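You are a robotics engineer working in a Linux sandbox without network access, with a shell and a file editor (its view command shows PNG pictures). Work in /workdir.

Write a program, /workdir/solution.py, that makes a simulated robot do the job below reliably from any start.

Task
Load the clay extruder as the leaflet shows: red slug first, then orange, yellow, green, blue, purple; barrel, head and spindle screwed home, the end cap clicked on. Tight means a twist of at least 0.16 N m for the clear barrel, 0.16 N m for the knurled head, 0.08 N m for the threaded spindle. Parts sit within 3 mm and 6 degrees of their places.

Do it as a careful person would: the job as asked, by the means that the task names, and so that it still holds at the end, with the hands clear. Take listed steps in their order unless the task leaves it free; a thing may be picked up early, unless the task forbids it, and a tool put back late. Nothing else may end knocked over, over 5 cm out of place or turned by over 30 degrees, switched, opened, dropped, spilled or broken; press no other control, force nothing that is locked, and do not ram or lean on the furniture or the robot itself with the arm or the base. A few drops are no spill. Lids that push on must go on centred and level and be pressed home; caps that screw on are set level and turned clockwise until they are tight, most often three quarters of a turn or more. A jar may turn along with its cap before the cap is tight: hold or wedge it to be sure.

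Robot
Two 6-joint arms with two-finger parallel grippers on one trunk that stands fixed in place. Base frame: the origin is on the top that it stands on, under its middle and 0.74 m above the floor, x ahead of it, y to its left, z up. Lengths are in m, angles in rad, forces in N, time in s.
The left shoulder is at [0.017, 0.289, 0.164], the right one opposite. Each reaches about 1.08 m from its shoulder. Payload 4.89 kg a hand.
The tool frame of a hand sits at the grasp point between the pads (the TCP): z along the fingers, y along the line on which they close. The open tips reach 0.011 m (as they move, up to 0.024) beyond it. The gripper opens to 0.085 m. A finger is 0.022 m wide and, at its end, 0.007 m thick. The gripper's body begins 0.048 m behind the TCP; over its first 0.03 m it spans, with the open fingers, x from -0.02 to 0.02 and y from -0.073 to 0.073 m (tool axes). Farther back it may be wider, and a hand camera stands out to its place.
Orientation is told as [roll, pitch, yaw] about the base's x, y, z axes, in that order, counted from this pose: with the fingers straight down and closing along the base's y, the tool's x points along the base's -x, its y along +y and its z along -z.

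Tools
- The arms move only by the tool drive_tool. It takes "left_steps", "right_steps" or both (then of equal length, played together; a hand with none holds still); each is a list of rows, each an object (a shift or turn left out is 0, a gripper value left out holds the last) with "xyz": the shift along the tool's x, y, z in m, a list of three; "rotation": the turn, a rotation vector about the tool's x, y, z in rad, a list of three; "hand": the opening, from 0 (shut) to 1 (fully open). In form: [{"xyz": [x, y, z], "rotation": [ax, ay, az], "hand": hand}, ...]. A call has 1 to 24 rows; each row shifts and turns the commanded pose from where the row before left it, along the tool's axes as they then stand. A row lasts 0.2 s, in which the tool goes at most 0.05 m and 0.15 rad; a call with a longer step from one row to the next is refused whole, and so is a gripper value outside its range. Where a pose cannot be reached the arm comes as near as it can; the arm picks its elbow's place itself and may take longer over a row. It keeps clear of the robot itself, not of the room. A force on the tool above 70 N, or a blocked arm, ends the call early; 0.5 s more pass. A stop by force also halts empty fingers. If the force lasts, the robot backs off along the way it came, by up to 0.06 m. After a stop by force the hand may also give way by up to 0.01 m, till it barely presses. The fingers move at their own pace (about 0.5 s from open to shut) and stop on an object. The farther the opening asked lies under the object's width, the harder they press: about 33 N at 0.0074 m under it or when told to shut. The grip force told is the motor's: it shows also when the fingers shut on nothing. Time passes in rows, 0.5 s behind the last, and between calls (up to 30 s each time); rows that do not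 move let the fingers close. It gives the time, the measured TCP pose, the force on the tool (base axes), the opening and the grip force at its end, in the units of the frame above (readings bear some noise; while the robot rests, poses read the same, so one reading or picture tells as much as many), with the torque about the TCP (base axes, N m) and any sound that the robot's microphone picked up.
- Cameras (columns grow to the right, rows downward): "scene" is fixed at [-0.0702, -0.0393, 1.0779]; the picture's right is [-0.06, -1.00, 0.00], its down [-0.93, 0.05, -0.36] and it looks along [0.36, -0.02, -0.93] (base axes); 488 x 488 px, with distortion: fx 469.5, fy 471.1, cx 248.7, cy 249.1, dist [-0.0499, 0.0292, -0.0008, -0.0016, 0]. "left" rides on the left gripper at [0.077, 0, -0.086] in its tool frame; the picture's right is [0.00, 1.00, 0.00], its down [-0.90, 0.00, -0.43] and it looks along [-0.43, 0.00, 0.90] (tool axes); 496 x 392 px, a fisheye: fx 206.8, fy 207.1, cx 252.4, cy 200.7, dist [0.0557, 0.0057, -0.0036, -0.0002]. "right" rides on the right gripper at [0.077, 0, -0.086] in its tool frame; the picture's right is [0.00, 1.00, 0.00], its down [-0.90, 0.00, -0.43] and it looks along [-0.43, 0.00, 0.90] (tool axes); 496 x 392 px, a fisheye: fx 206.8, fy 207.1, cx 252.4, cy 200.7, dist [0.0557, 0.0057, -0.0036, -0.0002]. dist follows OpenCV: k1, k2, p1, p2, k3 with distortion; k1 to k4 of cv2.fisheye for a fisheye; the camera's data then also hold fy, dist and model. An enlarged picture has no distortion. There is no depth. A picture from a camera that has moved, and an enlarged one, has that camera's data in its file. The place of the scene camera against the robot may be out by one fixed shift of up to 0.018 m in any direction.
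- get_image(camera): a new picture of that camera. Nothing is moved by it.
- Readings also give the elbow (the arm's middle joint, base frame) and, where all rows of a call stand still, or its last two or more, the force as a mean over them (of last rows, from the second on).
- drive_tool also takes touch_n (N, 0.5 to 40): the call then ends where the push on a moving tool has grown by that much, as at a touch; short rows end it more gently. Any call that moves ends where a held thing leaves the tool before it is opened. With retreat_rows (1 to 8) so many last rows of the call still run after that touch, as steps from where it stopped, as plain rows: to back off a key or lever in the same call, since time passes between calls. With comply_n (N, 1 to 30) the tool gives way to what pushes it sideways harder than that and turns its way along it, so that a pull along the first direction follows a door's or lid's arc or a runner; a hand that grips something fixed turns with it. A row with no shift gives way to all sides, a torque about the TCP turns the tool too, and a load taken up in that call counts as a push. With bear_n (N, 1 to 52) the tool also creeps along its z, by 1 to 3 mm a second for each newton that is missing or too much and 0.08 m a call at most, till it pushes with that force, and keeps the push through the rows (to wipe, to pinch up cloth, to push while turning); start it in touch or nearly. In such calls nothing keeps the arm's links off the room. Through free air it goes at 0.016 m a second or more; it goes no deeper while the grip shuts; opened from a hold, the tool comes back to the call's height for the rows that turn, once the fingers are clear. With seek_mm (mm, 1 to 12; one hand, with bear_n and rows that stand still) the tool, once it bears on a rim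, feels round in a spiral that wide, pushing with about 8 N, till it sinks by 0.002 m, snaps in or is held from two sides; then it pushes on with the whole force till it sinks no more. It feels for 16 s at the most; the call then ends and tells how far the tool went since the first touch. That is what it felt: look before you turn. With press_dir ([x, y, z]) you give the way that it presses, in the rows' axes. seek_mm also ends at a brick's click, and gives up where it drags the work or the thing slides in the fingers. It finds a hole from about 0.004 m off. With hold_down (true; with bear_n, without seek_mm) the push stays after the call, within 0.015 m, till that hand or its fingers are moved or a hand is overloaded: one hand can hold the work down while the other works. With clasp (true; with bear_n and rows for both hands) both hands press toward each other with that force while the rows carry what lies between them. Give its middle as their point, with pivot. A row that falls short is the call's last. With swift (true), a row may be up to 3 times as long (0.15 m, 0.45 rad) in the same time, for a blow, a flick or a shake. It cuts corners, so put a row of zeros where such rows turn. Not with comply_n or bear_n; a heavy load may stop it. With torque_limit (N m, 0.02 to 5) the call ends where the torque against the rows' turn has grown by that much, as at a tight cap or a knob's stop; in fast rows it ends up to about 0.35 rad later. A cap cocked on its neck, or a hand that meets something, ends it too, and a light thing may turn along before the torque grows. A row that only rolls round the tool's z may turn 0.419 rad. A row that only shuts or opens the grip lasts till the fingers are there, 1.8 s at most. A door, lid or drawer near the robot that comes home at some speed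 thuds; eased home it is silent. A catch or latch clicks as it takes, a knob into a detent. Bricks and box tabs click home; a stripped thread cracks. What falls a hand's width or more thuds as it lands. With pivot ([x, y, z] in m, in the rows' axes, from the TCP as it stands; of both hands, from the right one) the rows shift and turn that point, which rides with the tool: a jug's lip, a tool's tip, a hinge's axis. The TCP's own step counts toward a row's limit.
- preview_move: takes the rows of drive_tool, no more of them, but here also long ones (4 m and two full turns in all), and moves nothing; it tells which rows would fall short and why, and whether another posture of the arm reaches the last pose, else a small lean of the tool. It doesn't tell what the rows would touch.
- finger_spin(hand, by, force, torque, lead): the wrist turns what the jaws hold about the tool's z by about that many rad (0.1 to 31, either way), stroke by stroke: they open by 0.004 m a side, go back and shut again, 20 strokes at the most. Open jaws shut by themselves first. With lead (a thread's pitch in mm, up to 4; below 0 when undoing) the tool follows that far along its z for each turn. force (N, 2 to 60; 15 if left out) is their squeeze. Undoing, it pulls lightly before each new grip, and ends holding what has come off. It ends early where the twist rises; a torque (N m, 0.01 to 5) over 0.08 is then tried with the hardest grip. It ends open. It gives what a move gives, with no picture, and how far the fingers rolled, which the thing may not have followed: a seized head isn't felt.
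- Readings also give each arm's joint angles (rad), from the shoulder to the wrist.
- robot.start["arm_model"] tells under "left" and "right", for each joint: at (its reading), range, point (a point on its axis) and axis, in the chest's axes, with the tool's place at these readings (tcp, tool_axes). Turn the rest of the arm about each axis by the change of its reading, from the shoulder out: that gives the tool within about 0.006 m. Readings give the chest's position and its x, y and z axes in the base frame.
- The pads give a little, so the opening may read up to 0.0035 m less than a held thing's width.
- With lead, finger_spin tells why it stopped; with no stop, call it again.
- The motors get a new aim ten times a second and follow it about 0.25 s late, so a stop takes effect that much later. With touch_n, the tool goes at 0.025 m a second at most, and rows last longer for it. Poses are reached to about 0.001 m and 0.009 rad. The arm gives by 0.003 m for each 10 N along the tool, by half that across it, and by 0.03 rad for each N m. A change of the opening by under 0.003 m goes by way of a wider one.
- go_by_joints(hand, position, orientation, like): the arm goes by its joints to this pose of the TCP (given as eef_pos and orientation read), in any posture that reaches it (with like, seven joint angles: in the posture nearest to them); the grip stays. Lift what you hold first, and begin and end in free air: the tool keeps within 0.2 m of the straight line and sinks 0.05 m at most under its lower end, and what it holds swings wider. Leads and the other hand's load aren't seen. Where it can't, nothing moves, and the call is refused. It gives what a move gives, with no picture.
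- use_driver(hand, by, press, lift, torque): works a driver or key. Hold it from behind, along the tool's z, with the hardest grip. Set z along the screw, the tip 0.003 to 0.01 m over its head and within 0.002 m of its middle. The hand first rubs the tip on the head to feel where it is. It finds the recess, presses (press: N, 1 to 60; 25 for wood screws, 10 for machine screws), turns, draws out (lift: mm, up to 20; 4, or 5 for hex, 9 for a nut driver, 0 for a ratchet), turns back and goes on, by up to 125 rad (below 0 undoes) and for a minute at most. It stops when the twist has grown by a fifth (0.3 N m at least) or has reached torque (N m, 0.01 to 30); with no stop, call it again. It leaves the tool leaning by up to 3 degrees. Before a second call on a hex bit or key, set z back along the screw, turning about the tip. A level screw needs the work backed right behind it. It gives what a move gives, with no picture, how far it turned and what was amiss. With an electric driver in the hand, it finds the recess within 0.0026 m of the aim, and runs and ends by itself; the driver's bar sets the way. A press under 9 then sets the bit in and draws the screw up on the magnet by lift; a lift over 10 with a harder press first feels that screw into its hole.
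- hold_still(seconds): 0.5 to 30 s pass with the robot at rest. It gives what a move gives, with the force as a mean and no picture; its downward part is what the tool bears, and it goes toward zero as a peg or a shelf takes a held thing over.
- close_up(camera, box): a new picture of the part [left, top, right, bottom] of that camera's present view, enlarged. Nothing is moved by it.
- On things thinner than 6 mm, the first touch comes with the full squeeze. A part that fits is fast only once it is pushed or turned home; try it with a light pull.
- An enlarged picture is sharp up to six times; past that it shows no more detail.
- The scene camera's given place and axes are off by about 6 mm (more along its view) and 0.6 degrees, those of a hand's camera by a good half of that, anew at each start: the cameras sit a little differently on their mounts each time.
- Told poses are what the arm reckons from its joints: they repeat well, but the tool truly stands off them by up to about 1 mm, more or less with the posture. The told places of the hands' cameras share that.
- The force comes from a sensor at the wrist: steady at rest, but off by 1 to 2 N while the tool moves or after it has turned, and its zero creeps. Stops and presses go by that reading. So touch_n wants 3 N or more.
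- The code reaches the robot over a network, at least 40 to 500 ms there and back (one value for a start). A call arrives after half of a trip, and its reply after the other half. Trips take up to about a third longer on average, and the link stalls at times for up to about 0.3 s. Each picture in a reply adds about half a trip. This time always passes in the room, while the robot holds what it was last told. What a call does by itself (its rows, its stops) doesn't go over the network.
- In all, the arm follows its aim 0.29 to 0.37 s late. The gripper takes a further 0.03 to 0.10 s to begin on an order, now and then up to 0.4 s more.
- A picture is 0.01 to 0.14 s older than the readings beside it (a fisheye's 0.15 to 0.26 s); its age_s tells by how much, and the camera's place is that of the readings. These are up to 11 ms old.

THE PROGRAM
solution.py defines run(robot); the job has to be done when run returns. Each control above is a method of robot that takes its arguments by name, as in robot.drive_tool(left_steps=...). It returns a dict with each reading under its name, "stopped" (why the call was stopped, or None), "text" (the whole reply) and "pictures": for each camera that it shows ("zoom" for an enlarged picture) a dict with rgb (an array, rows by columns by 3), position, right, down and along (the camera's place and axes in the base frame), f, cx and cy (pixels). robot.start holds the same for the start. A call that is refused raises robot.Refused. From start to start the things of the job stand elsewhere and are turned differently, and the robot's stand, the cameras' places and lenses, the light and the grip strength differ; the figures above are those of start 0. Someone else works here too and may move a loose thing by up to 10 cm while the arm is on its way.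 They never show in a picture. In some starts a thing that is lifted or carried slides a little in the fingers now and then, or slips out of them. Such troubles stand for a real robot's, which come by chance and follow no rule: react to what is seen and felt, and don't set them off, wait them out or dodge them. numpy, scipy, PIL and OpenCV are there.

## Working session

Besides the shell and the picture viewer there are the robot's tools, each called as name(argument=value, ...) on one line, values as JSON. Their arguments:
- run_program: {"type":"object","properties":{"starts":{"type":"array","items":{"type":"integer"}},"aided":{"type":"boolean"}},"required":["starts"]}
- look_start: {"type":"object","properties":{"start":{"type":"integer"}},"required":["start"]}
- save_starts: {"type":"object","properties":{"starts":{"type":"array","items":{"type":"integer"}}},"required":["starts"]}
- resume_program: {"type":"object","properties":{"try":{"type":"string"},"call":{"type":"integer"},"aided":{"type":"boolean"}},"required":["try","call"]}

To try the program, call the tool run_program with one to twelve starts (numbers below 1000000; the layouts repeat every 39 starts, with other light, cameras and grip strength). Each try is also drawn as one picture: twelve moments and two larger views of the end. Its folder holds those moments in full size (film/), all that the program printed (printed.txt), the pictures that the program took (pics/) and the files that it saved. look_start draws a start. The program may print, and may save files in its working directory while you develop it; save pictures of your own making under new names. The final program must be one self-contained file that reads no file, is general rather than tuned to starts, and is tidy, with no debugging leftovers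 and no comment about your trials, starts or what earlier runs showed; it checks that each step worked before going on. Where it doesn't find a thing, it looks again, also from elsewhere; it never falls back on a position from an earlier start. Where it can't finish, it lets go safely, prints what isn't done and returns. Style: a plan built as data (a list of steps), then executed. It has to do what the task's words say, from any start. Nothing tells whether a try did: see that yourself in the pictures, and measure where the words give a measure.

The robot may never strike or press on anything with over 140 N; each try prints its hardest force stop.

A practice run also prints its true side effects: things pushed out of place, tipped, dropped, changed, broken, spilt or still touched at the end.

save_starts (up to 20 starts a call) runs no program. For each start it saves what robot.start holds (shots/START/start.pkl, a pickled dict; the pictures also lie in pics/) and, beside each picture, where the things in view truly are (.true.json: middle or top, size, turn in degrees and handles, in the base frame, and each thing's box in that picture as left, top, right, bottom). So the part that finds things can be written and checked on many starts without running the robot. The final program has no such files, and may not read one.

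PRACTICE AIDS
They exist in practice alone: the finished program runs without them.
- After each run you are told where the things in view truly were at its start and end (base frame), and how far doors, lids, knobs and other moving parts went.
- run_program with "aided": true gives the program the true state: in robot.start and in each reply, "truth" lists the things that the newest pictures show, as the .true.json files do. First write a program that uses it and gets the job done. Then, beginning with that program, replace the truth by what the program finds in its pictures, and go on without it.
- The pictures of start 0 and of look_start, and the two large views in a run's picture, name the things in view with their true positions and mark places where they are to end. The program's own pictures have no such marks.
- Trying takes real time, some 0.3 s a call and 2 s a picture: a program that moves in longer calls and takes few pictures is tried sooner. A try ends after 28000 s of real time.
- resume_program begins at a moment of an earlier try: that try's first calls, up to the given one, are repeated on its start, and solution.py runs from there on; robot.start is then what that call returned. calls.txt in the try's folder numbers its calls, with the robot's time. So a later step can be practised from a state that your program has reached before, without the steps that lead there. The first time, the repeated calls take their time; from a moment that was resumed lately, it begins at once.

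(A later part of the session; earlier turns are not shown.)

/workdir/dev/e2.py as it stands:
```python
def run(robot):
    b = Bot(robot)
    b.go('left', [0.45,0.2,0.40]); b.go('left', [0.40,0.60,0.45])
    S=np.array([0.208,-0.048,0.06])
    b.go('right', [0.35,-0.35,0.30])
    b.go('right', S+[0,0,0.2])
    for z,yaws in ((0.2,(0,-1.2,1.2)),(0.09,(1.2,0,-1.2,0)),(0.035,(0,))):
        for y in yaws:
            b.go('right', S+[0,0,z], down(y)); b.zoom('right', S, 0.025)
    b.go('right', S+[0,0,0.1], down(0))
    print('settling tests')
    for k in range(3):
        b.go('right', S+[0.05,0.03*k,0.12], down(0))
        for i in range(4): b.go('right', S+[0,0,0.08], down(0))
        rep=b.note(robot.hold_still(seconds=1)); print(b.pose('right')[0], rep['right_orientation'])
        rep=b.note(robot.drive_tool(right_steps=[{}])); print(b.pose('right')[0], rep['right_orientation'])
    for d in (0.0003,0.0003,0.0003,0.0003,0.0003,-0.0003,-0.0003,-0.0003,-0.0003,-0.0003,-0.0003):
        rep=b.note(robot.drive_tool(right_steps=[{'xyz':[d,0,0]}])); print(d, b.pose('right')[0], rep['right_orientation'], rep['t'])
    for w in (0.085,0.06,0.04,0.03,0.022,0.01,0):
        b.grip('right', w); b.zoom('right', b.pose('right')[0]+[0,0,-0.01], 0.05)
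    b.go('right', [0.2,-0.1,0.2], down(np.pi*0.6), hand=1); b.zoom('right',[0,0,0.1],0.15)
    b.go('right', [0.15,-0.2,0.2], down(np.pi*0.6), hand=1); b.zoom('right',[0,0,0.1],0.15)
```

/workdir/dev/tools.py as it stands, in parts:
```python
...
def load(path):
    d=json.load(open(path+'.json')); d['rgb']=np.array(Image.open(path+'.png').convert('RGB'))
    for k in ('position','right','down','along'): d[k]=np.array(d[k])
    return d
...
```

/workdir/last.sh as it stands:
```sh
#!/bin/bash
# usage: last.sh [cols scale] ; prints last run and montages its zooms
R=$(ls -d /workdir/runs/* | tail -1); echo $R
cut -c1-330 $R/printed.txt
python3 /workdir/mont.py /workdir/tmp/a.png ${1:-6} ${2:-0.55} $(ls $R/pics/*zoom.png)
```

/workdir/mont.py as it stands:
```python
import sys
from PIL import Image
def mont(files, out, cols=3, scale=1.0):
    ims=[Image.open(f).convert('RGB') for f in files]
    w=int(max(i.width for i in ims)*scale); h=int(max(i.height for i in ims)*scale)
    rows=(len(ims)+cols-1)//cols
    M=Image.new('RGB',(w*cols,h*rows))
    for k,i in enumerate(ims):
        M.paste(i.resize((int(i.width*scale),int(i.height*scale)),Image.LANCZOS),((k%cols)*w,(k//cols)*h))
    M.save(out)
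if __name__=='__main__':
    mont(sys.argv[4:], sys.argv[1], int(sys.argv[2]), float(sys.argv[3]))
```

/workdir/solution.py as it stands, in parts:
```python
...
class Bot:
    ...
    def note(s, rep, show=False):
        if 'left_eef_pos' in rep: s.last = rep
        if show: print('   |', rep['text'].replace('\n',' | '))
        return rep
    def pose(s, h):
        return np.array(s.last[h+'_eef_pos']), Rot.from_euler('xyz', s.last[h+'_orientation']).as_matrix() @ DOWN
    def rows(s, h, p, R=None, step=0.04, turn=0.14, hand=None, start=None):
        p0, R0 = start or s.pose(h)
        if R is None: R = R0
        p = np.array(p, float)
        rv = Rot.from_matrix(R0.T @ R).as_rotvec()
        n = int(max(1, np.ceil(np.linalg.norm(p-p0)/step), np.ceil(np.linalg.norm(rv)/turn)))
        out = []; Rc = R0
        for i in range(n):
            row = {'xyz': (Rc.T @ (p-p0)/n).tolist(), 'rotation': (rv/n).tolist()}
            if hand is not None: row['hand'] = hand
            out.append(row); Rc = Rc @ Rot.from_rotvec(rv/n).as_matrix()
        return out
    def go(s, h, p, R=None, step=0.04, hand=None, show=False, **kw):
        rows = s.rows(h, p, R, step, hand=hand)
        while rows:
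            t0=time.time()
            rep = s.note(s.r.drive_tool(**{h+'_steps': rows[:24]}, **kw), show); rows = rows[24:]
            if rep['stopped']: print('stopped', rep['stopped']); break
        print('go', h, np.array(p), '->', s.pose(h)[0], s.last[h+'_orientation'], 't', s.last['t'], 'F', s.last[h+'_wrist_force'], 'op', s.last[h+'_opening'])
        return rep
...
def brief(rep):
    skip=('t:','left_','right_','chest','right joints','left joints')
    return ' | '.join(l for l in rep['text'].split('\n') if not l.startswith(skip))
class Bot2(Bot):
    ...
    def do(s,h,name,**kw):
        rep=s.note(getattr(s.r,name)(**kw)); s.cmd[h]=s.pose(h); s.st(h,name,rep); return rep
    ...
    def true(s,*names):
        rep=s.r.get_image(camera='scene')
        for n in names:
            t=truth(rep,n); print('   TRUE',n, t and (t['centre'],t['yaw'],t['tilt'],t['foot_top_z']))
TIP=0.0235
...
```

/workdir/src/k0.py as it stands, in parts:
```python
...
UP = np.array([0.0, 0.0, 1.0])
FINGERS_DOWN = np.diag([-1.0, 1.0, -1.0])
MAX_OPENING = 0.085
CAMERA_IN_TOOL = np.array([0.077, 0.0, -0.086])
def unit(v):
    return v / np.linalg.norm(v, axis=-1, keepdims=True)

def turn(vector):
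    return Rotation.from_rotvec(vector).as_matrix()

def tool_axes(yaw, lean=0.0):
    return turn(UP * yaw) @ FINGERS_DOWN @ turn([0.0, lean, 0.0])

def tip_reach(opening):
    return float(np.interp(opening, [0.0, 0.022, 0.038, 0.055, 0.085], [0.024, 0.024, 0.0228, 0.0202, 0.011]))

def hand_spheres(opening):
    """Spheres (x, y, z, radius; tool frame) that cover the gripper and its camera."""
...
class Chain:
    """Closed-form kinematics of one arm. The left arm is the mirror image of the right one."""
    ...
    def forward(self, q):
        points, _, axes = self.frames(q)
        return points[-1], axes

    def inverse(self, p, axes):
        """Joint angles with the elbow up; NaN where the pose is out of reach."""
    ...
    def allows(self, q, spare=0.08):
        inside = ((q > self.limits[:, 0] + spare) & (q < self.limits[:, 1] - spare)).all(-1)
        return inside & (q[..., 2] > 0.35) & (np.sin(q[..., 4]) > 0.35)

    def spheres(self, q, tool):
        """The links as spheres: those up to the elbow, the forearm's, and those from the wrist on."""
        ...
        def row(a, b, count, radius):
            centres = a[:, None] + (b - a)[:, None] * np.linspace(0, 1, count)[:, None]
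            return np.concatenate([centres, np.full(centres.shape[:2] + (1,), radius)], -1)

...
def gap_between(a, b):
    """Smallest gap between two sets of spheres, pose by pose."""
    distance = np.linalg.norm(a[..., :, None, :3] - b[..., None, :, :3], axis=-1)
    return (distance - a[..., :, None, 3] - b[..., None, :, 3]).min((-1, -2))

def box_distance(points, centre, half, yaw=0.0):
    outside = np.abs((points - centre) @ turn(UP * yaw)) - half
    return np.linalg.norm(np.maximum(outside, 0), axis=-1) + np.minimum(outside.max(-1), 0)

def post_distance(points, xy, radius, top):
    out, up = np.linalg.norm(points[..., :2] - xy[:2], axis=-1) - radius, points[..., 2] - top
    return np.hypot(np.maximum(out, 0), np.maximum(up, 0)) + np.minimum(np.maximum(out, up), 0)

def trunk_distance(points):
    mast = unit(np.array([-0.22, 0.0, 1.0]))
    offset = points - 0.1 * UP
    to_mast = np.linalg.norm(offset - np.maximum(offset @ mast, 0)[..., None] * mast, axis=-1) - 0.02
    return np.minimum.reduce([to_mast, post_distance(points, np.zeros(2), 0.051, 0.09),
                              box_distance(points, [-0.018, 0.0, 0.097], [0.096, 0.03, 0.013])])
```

run_program(starts=[0], aided=true)

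```text
start 0: the program ran to its end; ended at 26 s after 13 calls; force stops 0; side effects: none; picture: runs/009_start0/film.png
truly, at the start (base frame, m): brass die middle [0.221, 0.259, 0.006], turned 63.0 degrees; seal ring middle [0.362, 0.103, 0.004], turned -172.0 degrees; red clay slug middle [0.316, -0.115, 0.006], turned -15.0 degrees; orange clay slug middle [0.211, 0.064, 0.006], turned -71.0 degrees; yellow clay slug middle [0.07, -0.263, 0.006], turned 34.0 degrees; green clay slug middle [0.106, -0.088, 0.006], turned 66.0 degrees; blue clay slug middle [0.326, -0.054, 0.006], turned -92.0 degrees; purple clay slug middle [0.327, 0.038, 0.006], turned -13.0 degrees; white piston middle [0.308, 0.2, 0.008], turned 56.0 degrees; hand wheel middle [0.324, -0.379, 0.006], turned 117.0 degrees; clear barrel middle [0.135, 0.132, 0.056], turned 0.0 degrees; knurled head middle [0.319, 0.334, 0.011], turned 106.0 degrees; threaded spindle middle [0.298, -0.217, 0.058], turned -65.0 degrees; teal end cap middle [0.148, -0.066, 0.008], turned -61.0 degrees; extruder leaflet middle [0.513, -0.102, 0.133], turned -92.0 degrees
truly, at the end (base frame, m): brass die middle [0.221, 0.259, 0.006], turned 63.0 degrees; seal ring middle [0.362, 0.103, 0.004], turned -172.0 degrees; red clay slug middle [0.316, -0.115, 0.006], turned -15.0 degrees; orange clay slug middle [0.211, 0.064, 0.006], turned -71.0 degrees; green clay slug middle [0.106, -0.088, 0.006], turned 66.0 degrees; blue clay slug middle [0.326, -0.054, 0.006], turned -92.0 degrees; purple clay slug middle [0.327, 0.038, 0.006], turned -13.0 degrees; white piston middle [0.308, 0.2, 0.008], turned 56.0 degrees; hand wheel middle [0.324, -0.379, 0.006], turned 117.0 degrees; clear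 barrel middle [0.135, 0.132, 0.056], turned 0.0 degrees; knurled head middle [0.319, 0.334, 0.011], turned 106.0 degrees; threaded spindle middle [0.298, -0.217, 0.058], turned -65.0 degrees; teal end cap middle [0.148, -0.066, 0.008], turned -61.0 degrees
go       [0.3495 0.4495 0.4193] [-0.005, -0.002, 0.002] t 5.6 F [-0.5, -0.1, 0.3] T [0.03, -0.09, 0.02] op 0.0851 0.1 
[[nan nan nan nan nan nan]]
[[ 0.0815 -0.7325  2.4421  2.67    2.4572  0.4967]]
[[ 0.1291 -0.4181  1.9322  1.2734  2.5516  1.858 ]]
go       [0.3508 0.4501 0.4996] [0.007, -0.703, -0.004] t 7.7 F [2.3, -0.1, 0.6] T [-0.02, 0.37, -0.01] op 0.0851 0.1 
go       [0.3301 0.5002 0.4995] [-0.003, -0.702, 1.304] t 10.6 F [0.7, 0.0, -1.2] T [0.11, 0.13, 0.05] op 0.0851 0.0 
go       [ 0.3494 -0.2001  0.4497] [-0.002, -0.002, 0.0] t 13.3 F [0.5, -0.4, 0.4] T [0.08, 0.05, 0.03] op 0.0851 0.1 
go       [ 0.3498 -0.1004  0.4995] [-0.003, -0.7, 2.201] t 17.4 F [0.5, 0.1, -2.9] T [0.11, 0.34, 0.04] op 0.0851 0.0 
go       [ 0.3502 -0.3004  0.4497] [0.002, -0.004, -0.002] t 21.7 F [0.1, 0.1, -0.1] T [-0.02, 0.01, 0.0] op 0.0851 0.1 
go       [ 0.3496 -0.5002  0.5   ] [0.007, -0.701, -1.904] t 25.5 F [0.8, 0.2, 2.7] T [0.24, -0.13, 0.05] op 0.0851 0.0
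```

```bash
cd /workdir; R=$(ls -d runs/* | tail -1); python3 mont.py tmp/a.png 4 0.76 $(ls $R/pics/*.png | tail -4); python3 mont.py tmp/a.png 1 1 tmp/a.png tmp/b.png
```

```text
(no output)
```

View /workdir/tmp/a.png

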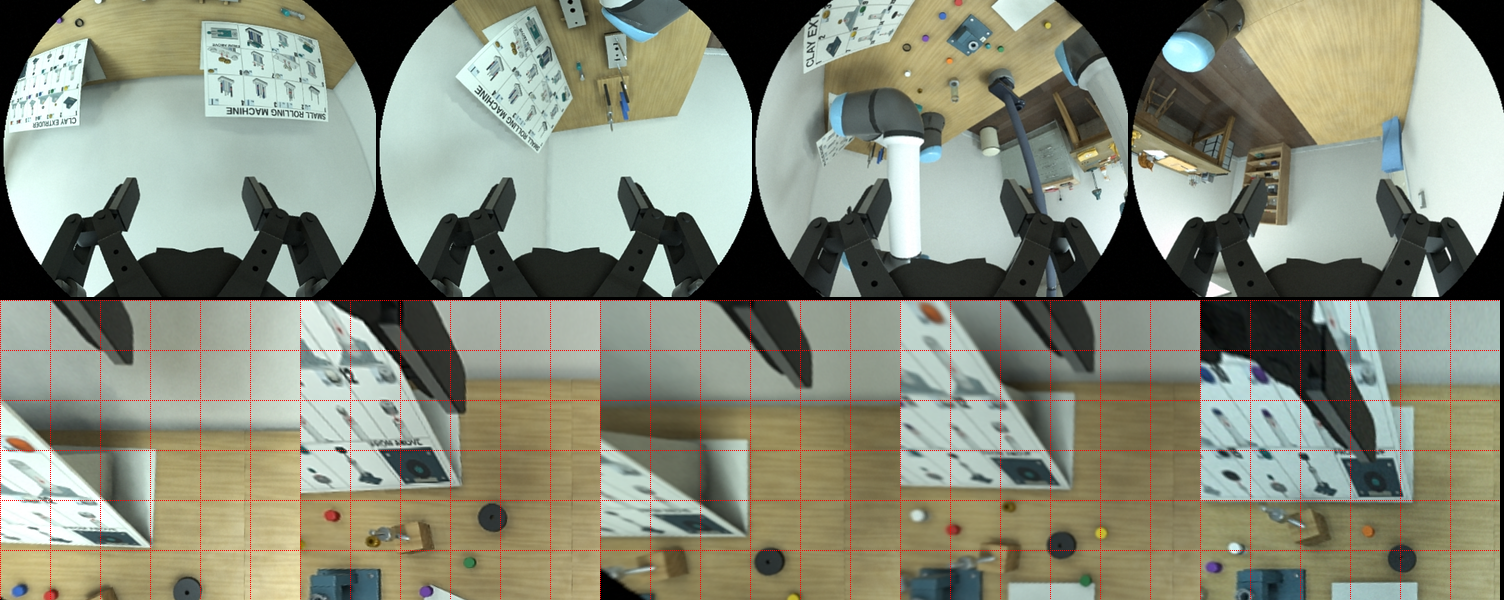

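```bash
cd /workdir
cat > src/k1.py <<'EOF'

class Trouble(Exception):
    """A step did not go as it should; it may be worth another attempt."""

class Room:
    """What the arm keeps clear of, as named distance functions."""

    def __init__(self):
        self.solids = {'table': lambda points: points[..., 2] + 0.0005,
                       'trunk': lambda points: trunk_distance(points) - 0.004}

    def distance(self, points, ignore=()):
        return np.min([solid(points) for name, solid in self.solids.items() if name not in ignore], 0)

class Arm:
    """One arm: its commanded pose, collision-checked moves and the gripper."""

    def __init__(self, robot, hand, room):
        self.robot, self.hand, self.room = robot, hand, room
        self.chain = Chain(hand, robot.start)
        self.reading = robot.start
        self.aim = self.pose
        self.load = np.zeros((0, 4))

    @property
    def pose(self):
        axes = Rotation.from_euler('xyz', self.reading[self.hand + '_orientation']).as_matrix() @ FINGERS_DOWN
        return np.array(self.reading[self.hand + '_eef_pos']), axes

    @property
    def opening(self):
        return self.reading[self.hand + '_opening']

    @property
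    def joints(self):
        return self.chain.inverse(*self.aim)[0]

    def shape(self):
        return np.vstack([hand_spheres(self.opening), self.load])

    def clearance(self, q, tool=None, ignore=()):
        """The room to spare at each of these joint angles; negative where they will not do."""
        q = np.atleast_2d(q)
        spare = np.full(len(q), -1.0)
        allowed = self.chain.allows(q)
        if allowed.any():
            root, fore, end = self.chain.spheres(q[allowed], self.shape() if tool is None else tool)
            moving = np.concatenate([root[:, 5:], fore, end], 1)
            spare[allowed] = np.minimum.reduce([
                (self.room.distance(moving[..., :3], ignore) - moving[..., 3]).min(1),
                gap_between(end, root[:, :19]) - 0.031, gap_between(end[:, 13:], fore) - 0.01])
        return spare

    def line(self, start, goal, count=None):
        """Joint angles along the straight line between two poses."""
        swing = Rotation.from_matrix(start[1].T @ goal[1]).as_rotvec()
        count = count or int(max(np.linalg.norm(goal[0] - start[0]) / 0.012, np.linalg.norm(swing) / 0.06)) + 2
        share = np.linspace(0, 1, count)[:, None]
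        q = self.chain.inverse(start[0] + share * (goal[0] - start[0]), start[1] @ turn(share * swing))
        return q if np.abs(np.diff(q, axis=0)).max() < 1.0 else q * np.nan

    def route(self, start, goal, tool=None, ignore=()):
        """Legs of joint angles that lead clear of everything from one pose to another, or None."""
        def sweep(a, b):
            qa, qb = self.chain.inverse(*a)[0], self.chain.inverse(*b)[0]
            return np.linspace(qa, qb, int(np.nan_to_num(np.abs(qb - qa).max()) / 0.025) + 2)

        def raised(pose, height):
            return np.array([pose[0][0], pose[0][1], max(pose[0][2], height)]), pose[1]

        def backed(pose, way):
            return pose[0] - way * pose[1][:, 2], pose[1]

        def options():
            yield [self.line(start, goal)]
            yield [sweep(start, goal)]
            lowest = min(start[0][2], goal[0][2])
            for height in lowest + np.arange(0.03, 0.4, 0.04):
                a, b = raised(start, height), raised(goal, height)
                for middle in (self.line, sweep):
                    yield [self.line(start, a), middle(a, b), self.line(b, goal)]
            for way in (0.0, 0.04, 0.09, 0.15):
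                a, b = backed(start, way), backed(goal, way)
                yield [self.line(start, a), sweep(a, b), self.line(b, goal)]
                for place in ([0.3, -0.2, 0.34], [0.25, 0.0, 0.4], [0.38, -0.45, 0.34]):
                    for yaw in (0.0, 1.5, -1.5):
                        via = (np.array(place) * self.chain.mirror, tool_axes(yaw))
                        yield [self.line(start, a), sweep(a, via), sweep(via, b), self.line(b, goal)]

        ends = self.clearance(np.vstack([self.chain.inverse(*start), self.chain.inverse(*goal)]), tool, ignore)
        if ends[1] < -0.002:
            return None
        for legs in options():
            legs = [leg for leg in legs if not np.abs(leg[0] - leg[-1]).max() < 1e-6] or legs[:1]
            q = np.vstack(legs)
            if np.isnan(q).any():
                continue
            places = self.chain.forward(q)[0]
            gone, left = (np.linalg.norm(places - pose[0], axis=1) for pose in (start, goal))
            needed = np.minimum(np.minimum(ends[0] + 0.04 * gone, ends[1] + 0.04 * left), 0.015) - 0.003
            if (self.clearance(q, tool, ignore) >= needed).all():
                return legs
        return None

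    def call(self, tool, **arguments):
        self.reading = getattr(self.robot, tool)(**arguments)
        return self.reading

    def drive(self, places, axes, **options):
        """Drives through these poses, one a row. Tells whether the last was reached without a stop."""
        for first in range(0, len(places), 24):
            rows, origin = [], self.aim[0]
            for place, frame in zip(places[first:first + 24], axes[first:first + 24]):
                rows.append({'xyz': (self.aim[1].T @ (place - self.aim[0])).tolist(),
                             'rotation': Rotation.from_matrix(self.aim[1].T @ frame).as_rotvec().tolist()})
                self.aim = (place, frame)
            reply = self.call('drive_tool', **{self.hand + '_steps': rows}, **options)
            if reply['stopped'] and "on the row's line" in reply['text'] and np.linalg.norm(self.aim[0] - origin) > 0:
                way = unit(self.aim[0] - origin)
                self.aim = (origin + way * ((self.pose[0] - origin) @ way), self.aim[1])
                return False
            astray = Rotation.from_matrix(self.aim[1].T @ self.pose[1]).magnitude()
            if reply['stopped'] or np.linalg.norm(self.pose[0] - self.aim[0]) > 0.005 or astray > 0.04:
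                self.aim = self.pose
                return False
        return True

    def shift(self, place, axes=None, stride=0.02, **options):
        """A straight, unchecked move, for short ways."""
        axes = self.aim[1] if axes is None else axes
        swing = Rotation.from_matrix(self.aim[1].T @ axes).as_rotvec()
        count = int(max(np.linalg.norm(place - self.aim[0]) / stride, np.linalg.norm(swing) / 0.1)) + 1
        share = np.linspace(0, 1, count + 1)[1:, None]
        return self.drive(self.aim[0] + share * (place - self.aim[0]), self.aim[1] @ turn(share * swing), **options)

    def follow(self, q):
        """Drives along a leg of joint angles, easing in and out."""
        places, axes = self.chain.forward(q)
        turned = Rotation.from_matrix(np.swapaxes(axes[:-1], 1, 2) @ axes[1:]).magnitude()
        effort = np.max([np.linalg.norm(np.diff(places, axis=0), axis=1) / 0.036, turned / 0.125,
                         np.abs(np.diff(q, axis=0)).max(1) / 0.16], 0)
        effort = np.r_[0, np.cumsum(effort + 1e-9)]
        count = int(effort[-1]) + 1
        pace = np.r_[0.5, np.ones(count - 1), 0.5] if count > 1 else np.ones(1)
        marks = np.cumsum(pace) / pace.sum() * effort[-1]
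        return self.drive(*self.chain.forward(np.stack([np.interp(marks, effort, angle) for angle in q.T], 1)))

    def travel(self, place, axes, ignore=()):
        legs = self.route(self.aim, (np.asarray(place, float), axes), ignore=ignore)
        if legs is None:
            raise Trouble('no clear way for the arm')
        for leg in legs:
            if not self.follow(leg):
                raise Trouble('the arm stopped on its way')

    def settle(self):
        """Takes out what is left between the commanded and the measured pose, as far as the joints allow."""
        wanted = self.aim
        for _ in range(2):
            place, axes = self.pose
            swing = Rotation.from_matrix(axes.T @ wanted[1]).as_rotvec()
            if np.linalg.norm(wanted[0] - place) < 0.0007 and np.linalg.norm(swing) < 0.008:
                break
            self.shift(self.aim[0] + 0.6 * (wanted[0] - place), self.aim[1] @ turn(0.5 * swing))

    def grip(self, width):
        share = float(np.clip(width / MAX_OPENING, 0, 1))
        self.call('drive_tool', **{self.hand + '_steps': [{'hand': share}]})
        return self.opening
EOF
cat > dev/mech.py <<'EOF'
np.set_printoptions(precision=4, suppress=True, linewidth=200)
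def brief(rep):
    skip=('t:','left_','right_','chest','right joints','left joints','stops so')
    return ' | '.join(l for l in rep['text'].split('\n') if not l.startswith(skip)).replace('the commanded pose now lies on the row\'s line, as far along as the tool got','').replace('the force on the tool changed by as much as was asked','TOUCH').replace('(right hand)','')
def st(a,tag):
    r=a.reading; print(f"{tag:7s}", a.pose[0], r['right_orientation'], 'F', r['right_wrist_force'],'Tz',r['right_torque'][2], 'op', a.opening, brief(r))
def zoom(a,X,rad):
    p,R=a.pose; C=p+R@CAMERA_IN_TOOL; s=0.4443
    v=np.array([[0,1,0],[-np.cos(s),0,-np.sin(s)],[-np.sin(s),0,np.cos(s)]])@R.T@(np.array(X)-C)
    r=np.hypot(v[0],v[1]); th=np.arctan2(r,v[2]); td=th*(1+0.0557*th**2); uv=np.array([252.4,200.7])+207*td*v[:2]/r; w=207*rad/np.linalg.norm(v)
    return a.robot.close_up(camera='right',box=[max(0,int(uv[0]-w)),max(0,int(uv[1]-w)),min(496,int(uv[0]+w)),min(392,int(uv[1]+w))])
def true(rep,*names):
    for t in rep['truth']:
        if any(n in t['name'] for n in names): print('   TRUE',t['name'],t['centre'],t['yaw'],t['tilt'],t['foot_top_z'])
S=np.array([0.2107,-0.0507,0]); Z=lambda z:S+UP*z
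T0={'die':(0.221,0.259),'ring':(0.362,0.103),'red':(0.316,-0.115),'orange':(0.211,0.064),'green':(0.106,-0.088),'blue':(0.326,-0.054),'purple':(0.327,0.038),'yellow':(0.07,-0.263),'piston':(0.308,0.2),'wheel':(0.324,-0.379),'barrel':(0.135,0.132),'head':(0.319,0.334),'spindle':(0.298,-0.217),'cap':(0.148,-0.066)}
def setup(robot,park=True):
    room=Room(); a=Arm(robot,'right',room); l=Arm(robot,'left',room)
    if park:
        for x in (a,l): x.shift(np.r_[x.aim[0][:2],0.42],stride=0.04)
        q=l.joints; q1=np.array([q[0],-0.55,1.85,1.3,np.pi/2,0]); l.follow(np.linspace(q,q1,30))
        q2=q1.copy(); q2[0]=-2.7; l.follow(np.linspace(q1,q2,60)); q3=np.array([-2.7,-0.05,1.5,1.45,np.pi/2,0]); print(l.follow(np.linspace(q2,q3,20)), l.pose[0])
    room.solids['leaflet']=lambda P:box_distance(P,[0.55,-0.1,0],[0.11,0.22,0.27])
    room.solids['base']=lambda P:post_distance(P,S,0.035,0.062)
    room.solids['spindle']=lambda P:post_distance(P,np.array(T0['spindle']),0.012,0.11)
    room.solids['barrel']=lambda P:post_distance(P,np.array(T0['barrel']),0.02,0.112)
    return room,a
def pick(a,n,top,depth,dia,yaw=0,hang=0.01):
    a.room.solids.pop(n,None); a.load=np.zeros((0,4))
    z=top-depth+tip_reach(dia); p=np.r_[T0[n],z]
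    a.travel(p+UP*0.06,tool_axes(yaw)); a.grip(dia+0.016); a.shift(p+UP*0.015); a.shift(p,stride=0.005); a.grip(0); st(a,'got '+n)
    a.load=np.array([[0,0,0.024+hang-dia/2,dia/2]]); a.shift(p+UP*0.06,stride=0.015); zoom(a,a.pose[0]-UP*0.02,0.035)
def lower(a,z0,z1,yaw=0,touch=6):
    a.travel(Z(z0),tool_axes(yaw),ignore=('base','stack')) if 0 else (a.travel(Z(z0+0.03),tool_axes(yaw)),a.shift(Z(z0)))
    a.settle(); st(a,'over'); a.shift(Z(z1),stride=0.002,touch_n=touch); st(a,'touch')
def leave(a,w,z,*names):
    a.grip(w); a.load=np.zeros((0,4)); a.shift(Z(z+0.07)); true(zoom(a,Z(z),0.03),*names)
EOF
cat > dev/e6.py <<'EOF'
def run(robot):
    room,a=setup(robot)
    pick(a,'die',0.011,0.0065,0.0215); lower(a,0.1,0.075); leave(a,0.032,0.068,'die')
    pick(a,'ring',0.008,0.0055,0.0285); lower(a,0.105,0.075); leave(a,0.04,0.068,'die','ring')
    pick(a,'barrel',0.111,0.028,0.028,hang=0.083); lower(a,0.185,0.15); true(zoom(a,Z(0.07),0.04),'barrel','ring')
EOF
cat src/k0.py src/k1.py dev/mech.py dev/e6.py > solution.py; sed -i 's/^cut -c1-330.*$/[ -n "$Q" ] || cut -c1-330 $R\/printed.txt; tail -1 $R\/calls.txt/' last.sh
```

```text
(no output)
```

run_program(starts=[0], aided=true)

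```text
start 0: the program ran to its end; ended at 79 s after 51 calls; force stops 0; side effects: extruder barrel is still touched; picture: runs/010_start0/film.png
truly, at the start (base frame, m): brass die middle [0.221, 0.259, 0.006], turned 63.0 degrees; seal ring middle [0.362, 0.103, 0.004], turned -172.0 degrees; red clay slug middle [0.316, -0.115, 0.006], turned -15.0 degrees; orange clay slug middle [0.211, 0.064, 0.006], turned -71.0 degrees; yellow clay slug middle [0.07, -0.263, 0.006], turned 34.0 degrees; green clay slug middle [0.106, -0.088, 0.006], turned 66.0 degrees; blue clay slug middle [0.326, -0.054, 0.006], turned -92.0 degrees; purple clay slug middle [0.327, 0.038, 0.006], turned -13.0 degrees; white piston middle [0.308, 0.2, 0.008], turned 56.0 degrees; hand wheel middle [0.324, -0.379, 0.006], turned 117.0 degrees; clear barrel middle [0.135, 0.132, 0.056], turned 0.0 degrees; knurled head middle [0.319, 0.334, 0.011], turned 106.0 degrees; threaded spindle middle [0.298, -0.217, 0.058], turned -65.0 degrees; teal end cap middle [0.148, -0.066, 0.008], turned -61.0 degrees; extruder leaflet middle [0.513, -0.102, 0.133], turned -92.0 degrees
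truly, at the end (base frame, m): brass die middle [0.21, -0.051, 0.065], turned 63.0 degrees; seal ring middle [0.21, -0.051, 0.066], turned -172.0 degrees; red clay slug middle [0.316, -0.115, 0.006], turned -15.0 degrees; orange clay slug middle [0.211, 0.064, 0.006], turned -71.0 degrees; yellow clay slug middle [0.07, -0.263, 0.006], turned 34.0 degrees; green clay slug middle [0.106, -0.088, 0.006], turned 66.0 degrees; blue clay slug middle [0.326, -0.054, 0.006], turned -92.0 degrees; purple clay slug middle [0.327, 0.038, 0.006], turned -13.0 degrees; white piston middle [0.308, 0.2, 0.008], turned 56.0 degrees; hand wheel middle [0.324, -0.379, 0.006], turned 117.0 degrees; clear barrel middle [0.21, -0.05, 0.114], turned 0.0 degrees; knurled head middle [0.319, 0.334, 0.011], turned 106.0 degrees; threaded spindle middle [0.298, -0.217, 0.058], turned -65.0 degrees; teal end cap middle [0.148, -0.066, 0.008], turned -61.0 degrees; drilled pine block middle [0.298, -0.217, 0.018], turned -65.0 degrees; white glazed tile middle [0.18, -0.25, 0.003], turned -90.0 degrees
True [-0.3047  0.7416  0.3922]
got die [0.2219 0.259  0.028 ] [0.0, 0.0, 0.0] F [0.2, -0.4, 1.0] Tz 0.0 op 0.0211 
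over    [ 0.2106 -0.0506  0.0997] [0.0, 0.0, 0.0] F [0.1, -0.4, -0.4] Tz 0.01 op 0.0211 
touch   [ 0.2108 -0.0501  0.0873] [0.0, 0.0, 0.0] F [0.0, 0.5, 0.6] Tz 0.02 op 0.0211 stopped in row 8 : TOUCH; 
   TRUE brass die [0.21, -0.051, 0.065] 63.0 0 [0.059, 0.07]
got ring [0.3629 0.1037 0.0261] [0.0, 0.0, 0.0] F [-0.1, -0.3, 0.6] Tz 0.02 op 0.0285 
over    [ 0.2106 -0.0509  0.1043] [0.0, 0.0, 0.0] F [0.0, 0.0, 0.5] Tz 0.01 op 0.0285 
touch   [ 0.211  -0.0507  0.088 ] [0.0, 0.0, 0.0] F [0.4, -0.4, -0.2] Tz 0.0 op 0.0285 stopped in row 11 : TOUCH; 
   TRUE brass die [0.21, -0.051, 0.065] 63.0 0 [0.059, 0.07]
   TRUE seal ring [0.209, -0.051, 0.066] -172.0 0 [0.062, 0.07]
got barrel [0.1362 0.1322 0.1065] [-0.002, 0.0, 0.0] F [-0.4, 0.0, -0.7] Tz 0.0 op 0.0275 
over    [ 0.2106 -0.0509  0.185 ] [-0.002, 0.0, 0.0] F [0.2, 0.3, -1.6] Tz 0.0 op 0.0275 
touch   [ 0.2114 -0.0498  0.1649] [0.005, 0.0, 0.0] F [0.3, 5.8, -0.3] Tz 0.05 op 0.0275 stopped in row 12 : TOUCH; 
   TRUE seal ring [0.21, -0.051, 0.066] -172.0 0 [0.062, 0.07]
   TRUE clear barrel [0.21, -0.05, 0.114] 0.0 0 [0.058, 0.169]
```

```bash
cd /workdir; Q=1 ./last.sh 6 0.55
```

```text
/workdir/runs/010_start0
51 78.6 s close_up
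```

View /workdir/tmp/a.png

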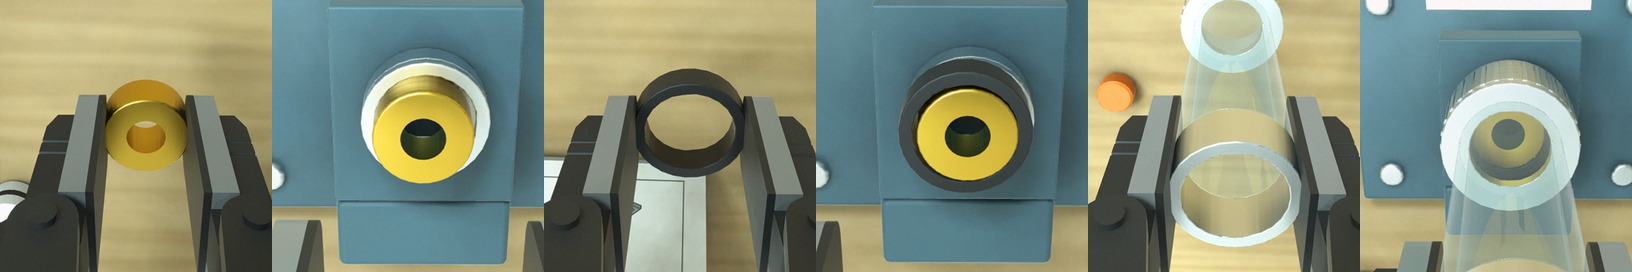

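```bash
cd /workdir; cat >> dev/mech.py <<'EOF'
def resumed(robot):
    if 'arm_model' not in robot.start:
        print('no arm model'); import pickle; robot.start['arm_model']=pickle.load(open('/workdir/shots/0/start.pkl','rb'))['arm_model']
    room,a=setup(robot,False); return room,a
def spin(a,**kw):
    a.call('finger_spin',hand='right',**kw); a.aim=a.pose; st(a,'spin'); print('     t',a.reading['t'],a.reading['right_joint angles'][6])
EOF
cat > dev/e7.py <<'EOF'
def run(robot):
    room,a=resumed(robot); room.solids.pop('barrel')
    for k in range(3):
        spin(a,by=12.5,force=20,torque=0.25,lead=1.5); true(zoom(a,Z(0.07),0.04),'barrel','ring')
        if 'twist' in a.reading['text']: break
    a.shift(Z(0.22),tool_axes(0)); true(zoom(a,Z(0.165),0.03),'barrel')
    room.solids['stack']=lambda P:post_distance(P,S,0.02,0.167)
    for n in ('red','orange','blue','green','purple'):
        pick(a,n,0.012,0.005,0.021,yaw=0 if n!='green' else -1.0); lower(a,0.203,0.18); leave(a,0.03,0.16,n)
    pick(a,'piston',0.016,0.006,0.0215); lower(a,0.206,0.18); leave(a,0.03,0.16,'piston')
    pick(a,'head',0.022,0.017,0.038); lower(a,0.2,0.17); true(zoom(a,Z(0.17),0.04),'head')
EOF
cat src/k0.py src/k1.py dev/mech.py dev/e7.py > solution.py
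```

```text
(no output)
```

resume_program(try="010_start0", call=50, aided=true)

```text
start 0: the program ran to its end; ended at 313 s after 111 calls; force stops 0; side effects: extruder head is still touched; picture: runs/011_start0/film.png
truly, at the start (base frame, m): brass die middle [0.221, 0.259, 0.006], turned 63.0 degrees; seal ring middle [0.362, 0.103, 0.004], turned -172.0 degrees; red clay slug middle [0.316, -0.115, 0.006], turned -15.0 degrees; orange clay slug middle [0.211, 0.064, 0.006], turned -71.0 degrees; yellow clay slug middle [0.07, -0.263, 0.006], turned 34.0 degrees; green clay slug middle [0.106, -0.088, 0.006], turned 66.0 degrees; blue clay slug middle [0.326, -0.054, 0.006], turned -92.0 degrees; purple clay slug middle [0.327, 0.038, 0.006], turned -13.0 degrees; white piston middle [0.308, 0.2, 0.008], turned 56.0 degrees; hand wheel middle [0.324, -0.379, 0.006], turned 117.0 degrees; clear barrel middle [0.135, 0.132, 0.056], turned 0.0 degrees; knurled head middle [0.319, 0.334, 0.011], turned 106.0 degrees; threaded spindle middle [0.298, -0.217, 0.058], turned -65.0 degrees; teal end cap middle [0.148, -0.066, 0.008], turned -61.0 degrees; extruder leaflet middle [0.513, -0.102, 0.133], turned -92.0 degrees
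truly, at the end (base frame, m): brass die middle [0.21, -0.05, 0.065], turned 63.0 degrees; seal ring middle [0.21, -0.051, 0.066], turned -172.0 degrees; red clay slug middle [0.318, -0.103, 0.006], turned -9.0 degrees; orange clay slug middle [0.209, -0.049, 0.076], turned -62.0 degrees; yellow clay slug middle [0.07, -0.263, 0.006], turned 34.0 degrees; green clay slug middle [0.21, -0.049, 0.1], turned 117.0 degrees; blue clay slug middle [0.21, -0.05, 0.088], turned -99.0 degrees; purple clay slug middle [0.21, -0.05, 0.112], turned -9.0 degrees; white piston middle [0.21, -0.049, 0.126], turned 62.0 degrees; hand wheel middle [0.324, -0.379, 0.006], turned 117.0 degrees; clear barrel middle [0.21, -0.05, 0.108], turned 1.0 degrees; knurled head middle [0.21, -0.05, 0.17], turned 108.0 degrees; threaded spindle middle [0.298, -0.217, 0.058], turned -65.0 degrees; teal end cap middle [0.148, -0.066, 0.008], turned -61.0 degrees; drilled pine block middle [0.298, -0.217, 0.018], turned -65.0 degrees; white glazed tile middle [0.18, -0.25, 0.003], turned -90.0 degrees
2034] [0.005, 0.002, 0.0] F [0.0, -0.6, 0.1] Tz 0.02 op 0.0 
touch   [ 0.2112 -0.0508  0.1872] [0.003, 0.002, 0.0] F [-0.4, 0.5, 0.9] Tz 0.02 op 0.0 stopped in row 11 : TOUCH; 
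   TRUE red clay slug [0.318, -0.103, 0.006] -9.0 0 [0.0, 0.012]
got orange [0.2116 0.064  0.0304] [0.0, -0.007, 0.0] F [-0.3, -0.4, 0.4] Tz 0.03 op 0.0211 
over    [ 0.2103 -0.0502  0.203 ] [0.0, -0.007, 0.0] F [0.0, 0.5, -0.3] Tz 0.0 op 0.0211 
touch   [ 0.2108 -0.0504  0.1874] [0.0, -0.007, 0.0] F [0.1, 0.4, 1.0] Tz 0.01 op 0.0211 stopped in row 11 : TOUCH; 
   TRUE orange clay slug [0.21, -0.049, 0.076] -62.0 0 [0.07, 0.082]
got blue [ 0.3267 -0.0541  0.0318] [0.0, -0.007, 0.0] F [-1.0, 0.1, 1.0] Tz 0.01 op 0.0211 
over    [ 0.2104 -0.0503  0.2028] [0.0, -0.007, 0.0] F [-0.4, -0.5, 0.4] Tz 0.02 op 0.0211 
touch   [ 0.2103 -0.0505  0.1872] [0.0, -0.007, 0.0] F [0.0, 0.1, 0.9] Tz 0.0 op 0.0211 stopped in row 12 : TOUCH; 
   TRUE blue clay slug [0.21, -0.049, 0.088] -101.0 0 [0.082, 0.094]
got green [ 0.1065 -0.0889  0.0303] [0.009, -0.003, -0.996] F [0.1, 0.3, 0.8] Tz 0.04 op 0.0211 
over    [ 0.2104 -0.0514  0.2031] [0.0, 0.002, 0.005] F [0.5, -0.1, -0.1] Tz -0.01 op 0.0211 
touch   [ 0.2111 -0.0506  0.1872] [0.003, -0.002, 0.005] F [0.5, 0.4, 0.9] Tz 0.01 op 0.0211 stopped in row 11 : TOUCH; 
   TRUE green clay slug [0.21, -0.05, 0.1] 116.0 0 [0.094, 0.106]
got purple [0.3281 0.0375 0.0322] [-0.002, -0.007, -0.003] F [0.0, -0.3, 0.8] Tz 0.0 op 0.0211 
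over    [ 0.2114 -0.0502  0.2026] [-0.002, 0.002, 0.005] F [-0.6, -0.2, 0.0] Tz 0.0 op 0.0211 
touch   [ 0.2116 -0.0499  0.1871] [-0.002, 0.002, 0.005] F [0.1, -0.5, 0.8] Tz -0.01 op 0.0211 stopped in row 10 : TOUCH; 
   TRUE purple clay slug [0.21, -0.05, 0.112] -9.0 0 [0.106, 0.118]
got piston [0.309  0.1999 0.0341] [-0.004, -0.005, -0.005] F [-0.1, -0.1, 0.4] Tz 0.01 op 0.0218 
over    [ 0.2106 -0.0509  0.2061] [-0.004, -0.005, 0.003] F [0.8, 0.0, 0.0] Tz 0.0 op 0.0218 
touch   [ 0.211  -0.05    0.1872] [-0.004, -0.005, 0.003] F [-0.8, 0.3, 0.8] Tz 0.0 op 0.0218 stopped in row 13 : TOUCH; 
   TRUE white piston [0.21, -0.049, 0.126] 59.0 0 [0.118, 0.134]
got head [0.3203 0.3335 0.0271] [-0.003, -0.005, -0.004] F [-0.8, -0.1, 0.1] Tz -0.02 op 0.0371 
over    [ 0.2111 -0.0506  0.2004] [-0.003, -0.005, 0.006] F [-0.3, -0.4, -0.6] Tz -0.01 op 0.0371 
touch   [ 0.2117 -0.0496  0.1869] [0.002, -0.007, 0.004] F [-0.4, 1.2, 0.2] Tz -0.03 op 0.0371 stopped in row 9 : TOUCH; 
   TRUE knurled head [0.21, -0.05, 0.17] 108.0 0 [0.159, 0.181]
```

```bash
cd /workdir; R=$(ls -d runs/* | tail -1); head -12 $R/printed.txt | cut -c1-420; Q=1 ./last.sh 8 0.42
```

```text
spin    [ 0.2107 -0.0496  0.1602] [0.001, -0.018, 0.066] F [0.6, 0.1, -0.7] Tz 0.03 op 0.0419 fingers rolled: 12.497 | strokes: 6
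     t 129.0 0.784
   TRUE seal ring [0.21, -0.051, 0.066] -172.0 0 [0.062, 0.07]
   TRUE clear barrel [0.21, -0.05, 0.11] 4.0 0 [0.054, 0.165]
spin    [ 0.2095 -0.0498  0.1589] [-0.008, -0.031, 1.084] F [0.1, -0.2, 0.8] Tz -0.02 op 0.0419 fingers rolled: 5.917 | strokes: 5 | stopped: the twist at the wrist rose to the torque asked for
     t 164.6 -0.237
   TRUE seal ring [0.21, -0.051, 0.066] -172.0 0 [0.062, 0.07]
   TRUE clear barrel [0.21, -0.05, 0.108] 1.0 0 [0.052, 0.163]
   TRUE clear barrel [0.21, -0.05, 0.108] 1.0 0 [0.052, 0.163]
got red [ 0.3167 -0.1155  0.0358] [-0.005, -0.007, 0.0] F [0.0, -0.4, 0.6] Tz 0.02 op 0.0 stopped in row 1 : the held thing left the tool; the commanded pose is now the measured one
over    [ 0.2113 -0.0508  0.2034] [0.005, 0.002, 0.0] F [0.0, -0.6, 0.1] Tz 0.02 op 0.0 
touch   [ 0.2112 -0.0508  0.1872] [0.003, 0.002, 0.0] F [-0.4, 0.5, 0.9] Tz 0.02 op 0.0 stopped in row 11 : TOUCH; 
/workdir/runs/011_start0
161 313.0 s close_up
```

View /workdir/tmp/a.png

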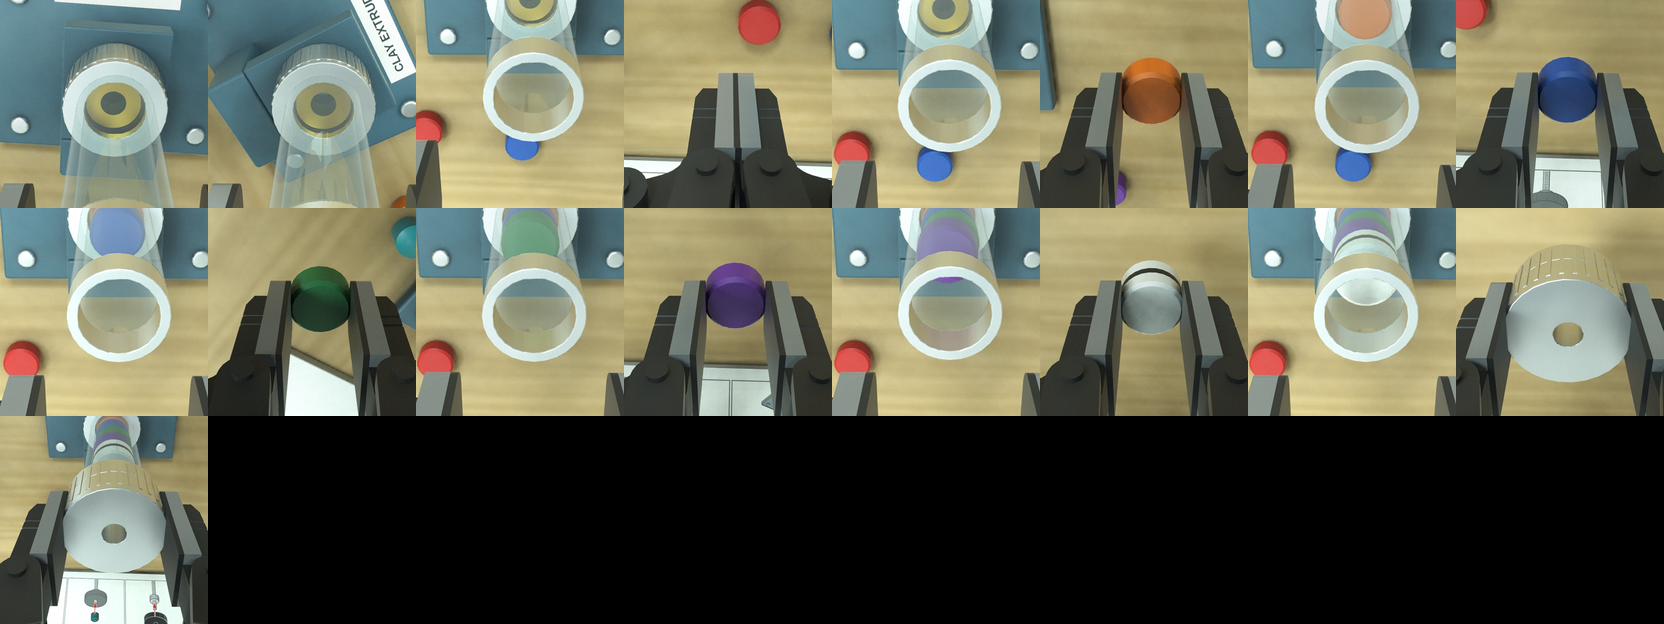

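```bash
cd /workdir
python3 - <<'EOF'
s=open('/workdir/src/k1.py').read()
i=s.index('    def settle'); j=s.index('    def grip')
s=s[:i]+'''    def settle(self, within=0.0007):
        """In free air: takes out what is left between the wanted and the measured pose."""
        wanted = self.aim
        for _ in range(3):
            place, axes = self.pose
            offset, swing = wanted[0] - place, Rotation.from_matrix(axes.T @ wanted[1]).as_rotvec()
            if np.linalg.norm(offset) < within and np.linalg.norm(swing) < 0.011:
                break
            share = 1.0 if np.linalg.norm(offset) > 0.002 else 0.6
            self.aim = (wanted[0] - share * offset, wanted[1] @ turn(-swing * (np.linalg.norm(swing) > 0.011)))
            self.shift(*wanted)

'''+s[j:]
open('/workdir/src/k1.py','w').write(s)
s=open('/workdir/dev/mech.py').read()
s=s.replace("a.shift(p+UP*0.015); a.shift(p,","a.shift(p+UP*0.015); a.settle(); a.shift(p,")
open('/workdir/dev/mech.py','w').write(s)
EOF
cat > dev/e8.py <<'EOF'
def run(robot):
    room,a=resumed(robot); room.solids.pop('barrel')
    a.shift(Z(0.22),tool_axes(0)); st(a,'up'); a.settle(); st(a,'settled')
    room.solids['stack']=lambda P:post_distance(P,S,0.02,0.167)
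    best=[]
    for lean in (0.3,0.45,0.6,0.75):
        for yaw in np.arange(-3,3.1,0.25):
            R=tool_axes(yaw,lean); p=np.r_[T0['yellow'],0.004]-R@[-0.008,0,0.024]
            best.append((a.clearance(a.chain.inverse(p-np.outer([0,0.03,0.06],R[:,2]),[R]*3),hand_spheres(0.037),('table',)).min(),lean,yaw,p,R))
    for l in (0.3,0.45,0.6,0.75): print(max((b[:3] for b in best if b[1]==l)))
    _,lean,yaw,p,R=min((b for b in best if b[0]>0.003),key=lambda b:(b[1],-b[0]))
    a.travel(p-0.06*R[:,2],R); a.grip(0.037); zoom(a,np.r_[T0['yellow'],0.006],0.04); a.shift(p-0.015*R[:,2]); a.settle(); a.shift(p,stride=0.005); a.grip(0); st(a,'yellow')
    a.shift(p-0.06*R[:,2]); zoom(a,a.pose[0]+0.02*R[:,2],0.035)
    T0['yellow']=(0.36,-0.30); R=tool_axes(-1.6,lean); p=np.r_[T0['yellow'],0.004]-R@[-0.008,0,0.024]
    a.travel(p+0.03*UP,R); a.shift(p+0.008*UP); a.shift(p-0.004*UP,stride=0.002,touch_n=5); st(a,'down'); a.grip(0.035); a.shift(p-0.06*R[:,2]); true(zoom(a,np.r_[T0['yellow'],0.006],0.04),'yellow')
    for n in ('red','orange','yellow','green','blue','purple'):
        pick(a,n,0.012,0.006,0.021,yaw=0 if n!='green' else -1.0); lower(a,0.2,0.18); leave(a,0.03,0.16,n)
    pick(a,'piston',0.016,0.006,0.0215); lower(a,0.204,0.18); leave(a,0.03,0.16,'piston')
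    pick(a,'head',0.022,0.017,0.038); lower(a,0.2,0.17); true(zoom(a,Z(0.17),0.04),'head')
    for k in range(3):
        spin(a,by=25,force=20,torque=0.25,lead=2)
        if 'twist' in a.reading['text']: break
    a.shift(Z(0.24),tool_axes(0)); a.settle(); true(zoom(a,Z(0.175),0.03),'head','barrel')
    room.solids['stack']=lambda P:post_distance(P,S,0.02,0.177)
    a.grip(0.04); a.travel(np.r_[T0['spindle'],0.16],tool_axes(0)); zoom(a,np.r_[T0['spindle'],0.07],0.04)
    pick(a,'spindle',0.109,0.032,0.022,hang=0.06); zoom(a,a.pose[0]-0.06*UP,0.05)
    a.travel(Z(0.285),tool_axes(0)); a.settle(); true(zoom(a,Z(0.19),0.03),'spindle')
    a.shift(Z(0.24),stride=0.002,touch_n=6); st(a,'touch'); true(zoom(a,Z(0.18),0.03),'spindle')
EOF
cat src/k0.py src/k1.py dev/mech.py dev/e8.py > solution.py; grep -n finger runs/011_start0/calls.txt
```

```text
51:51 129.0 s finger_spin
53:53 164.6 s finger_spin
```

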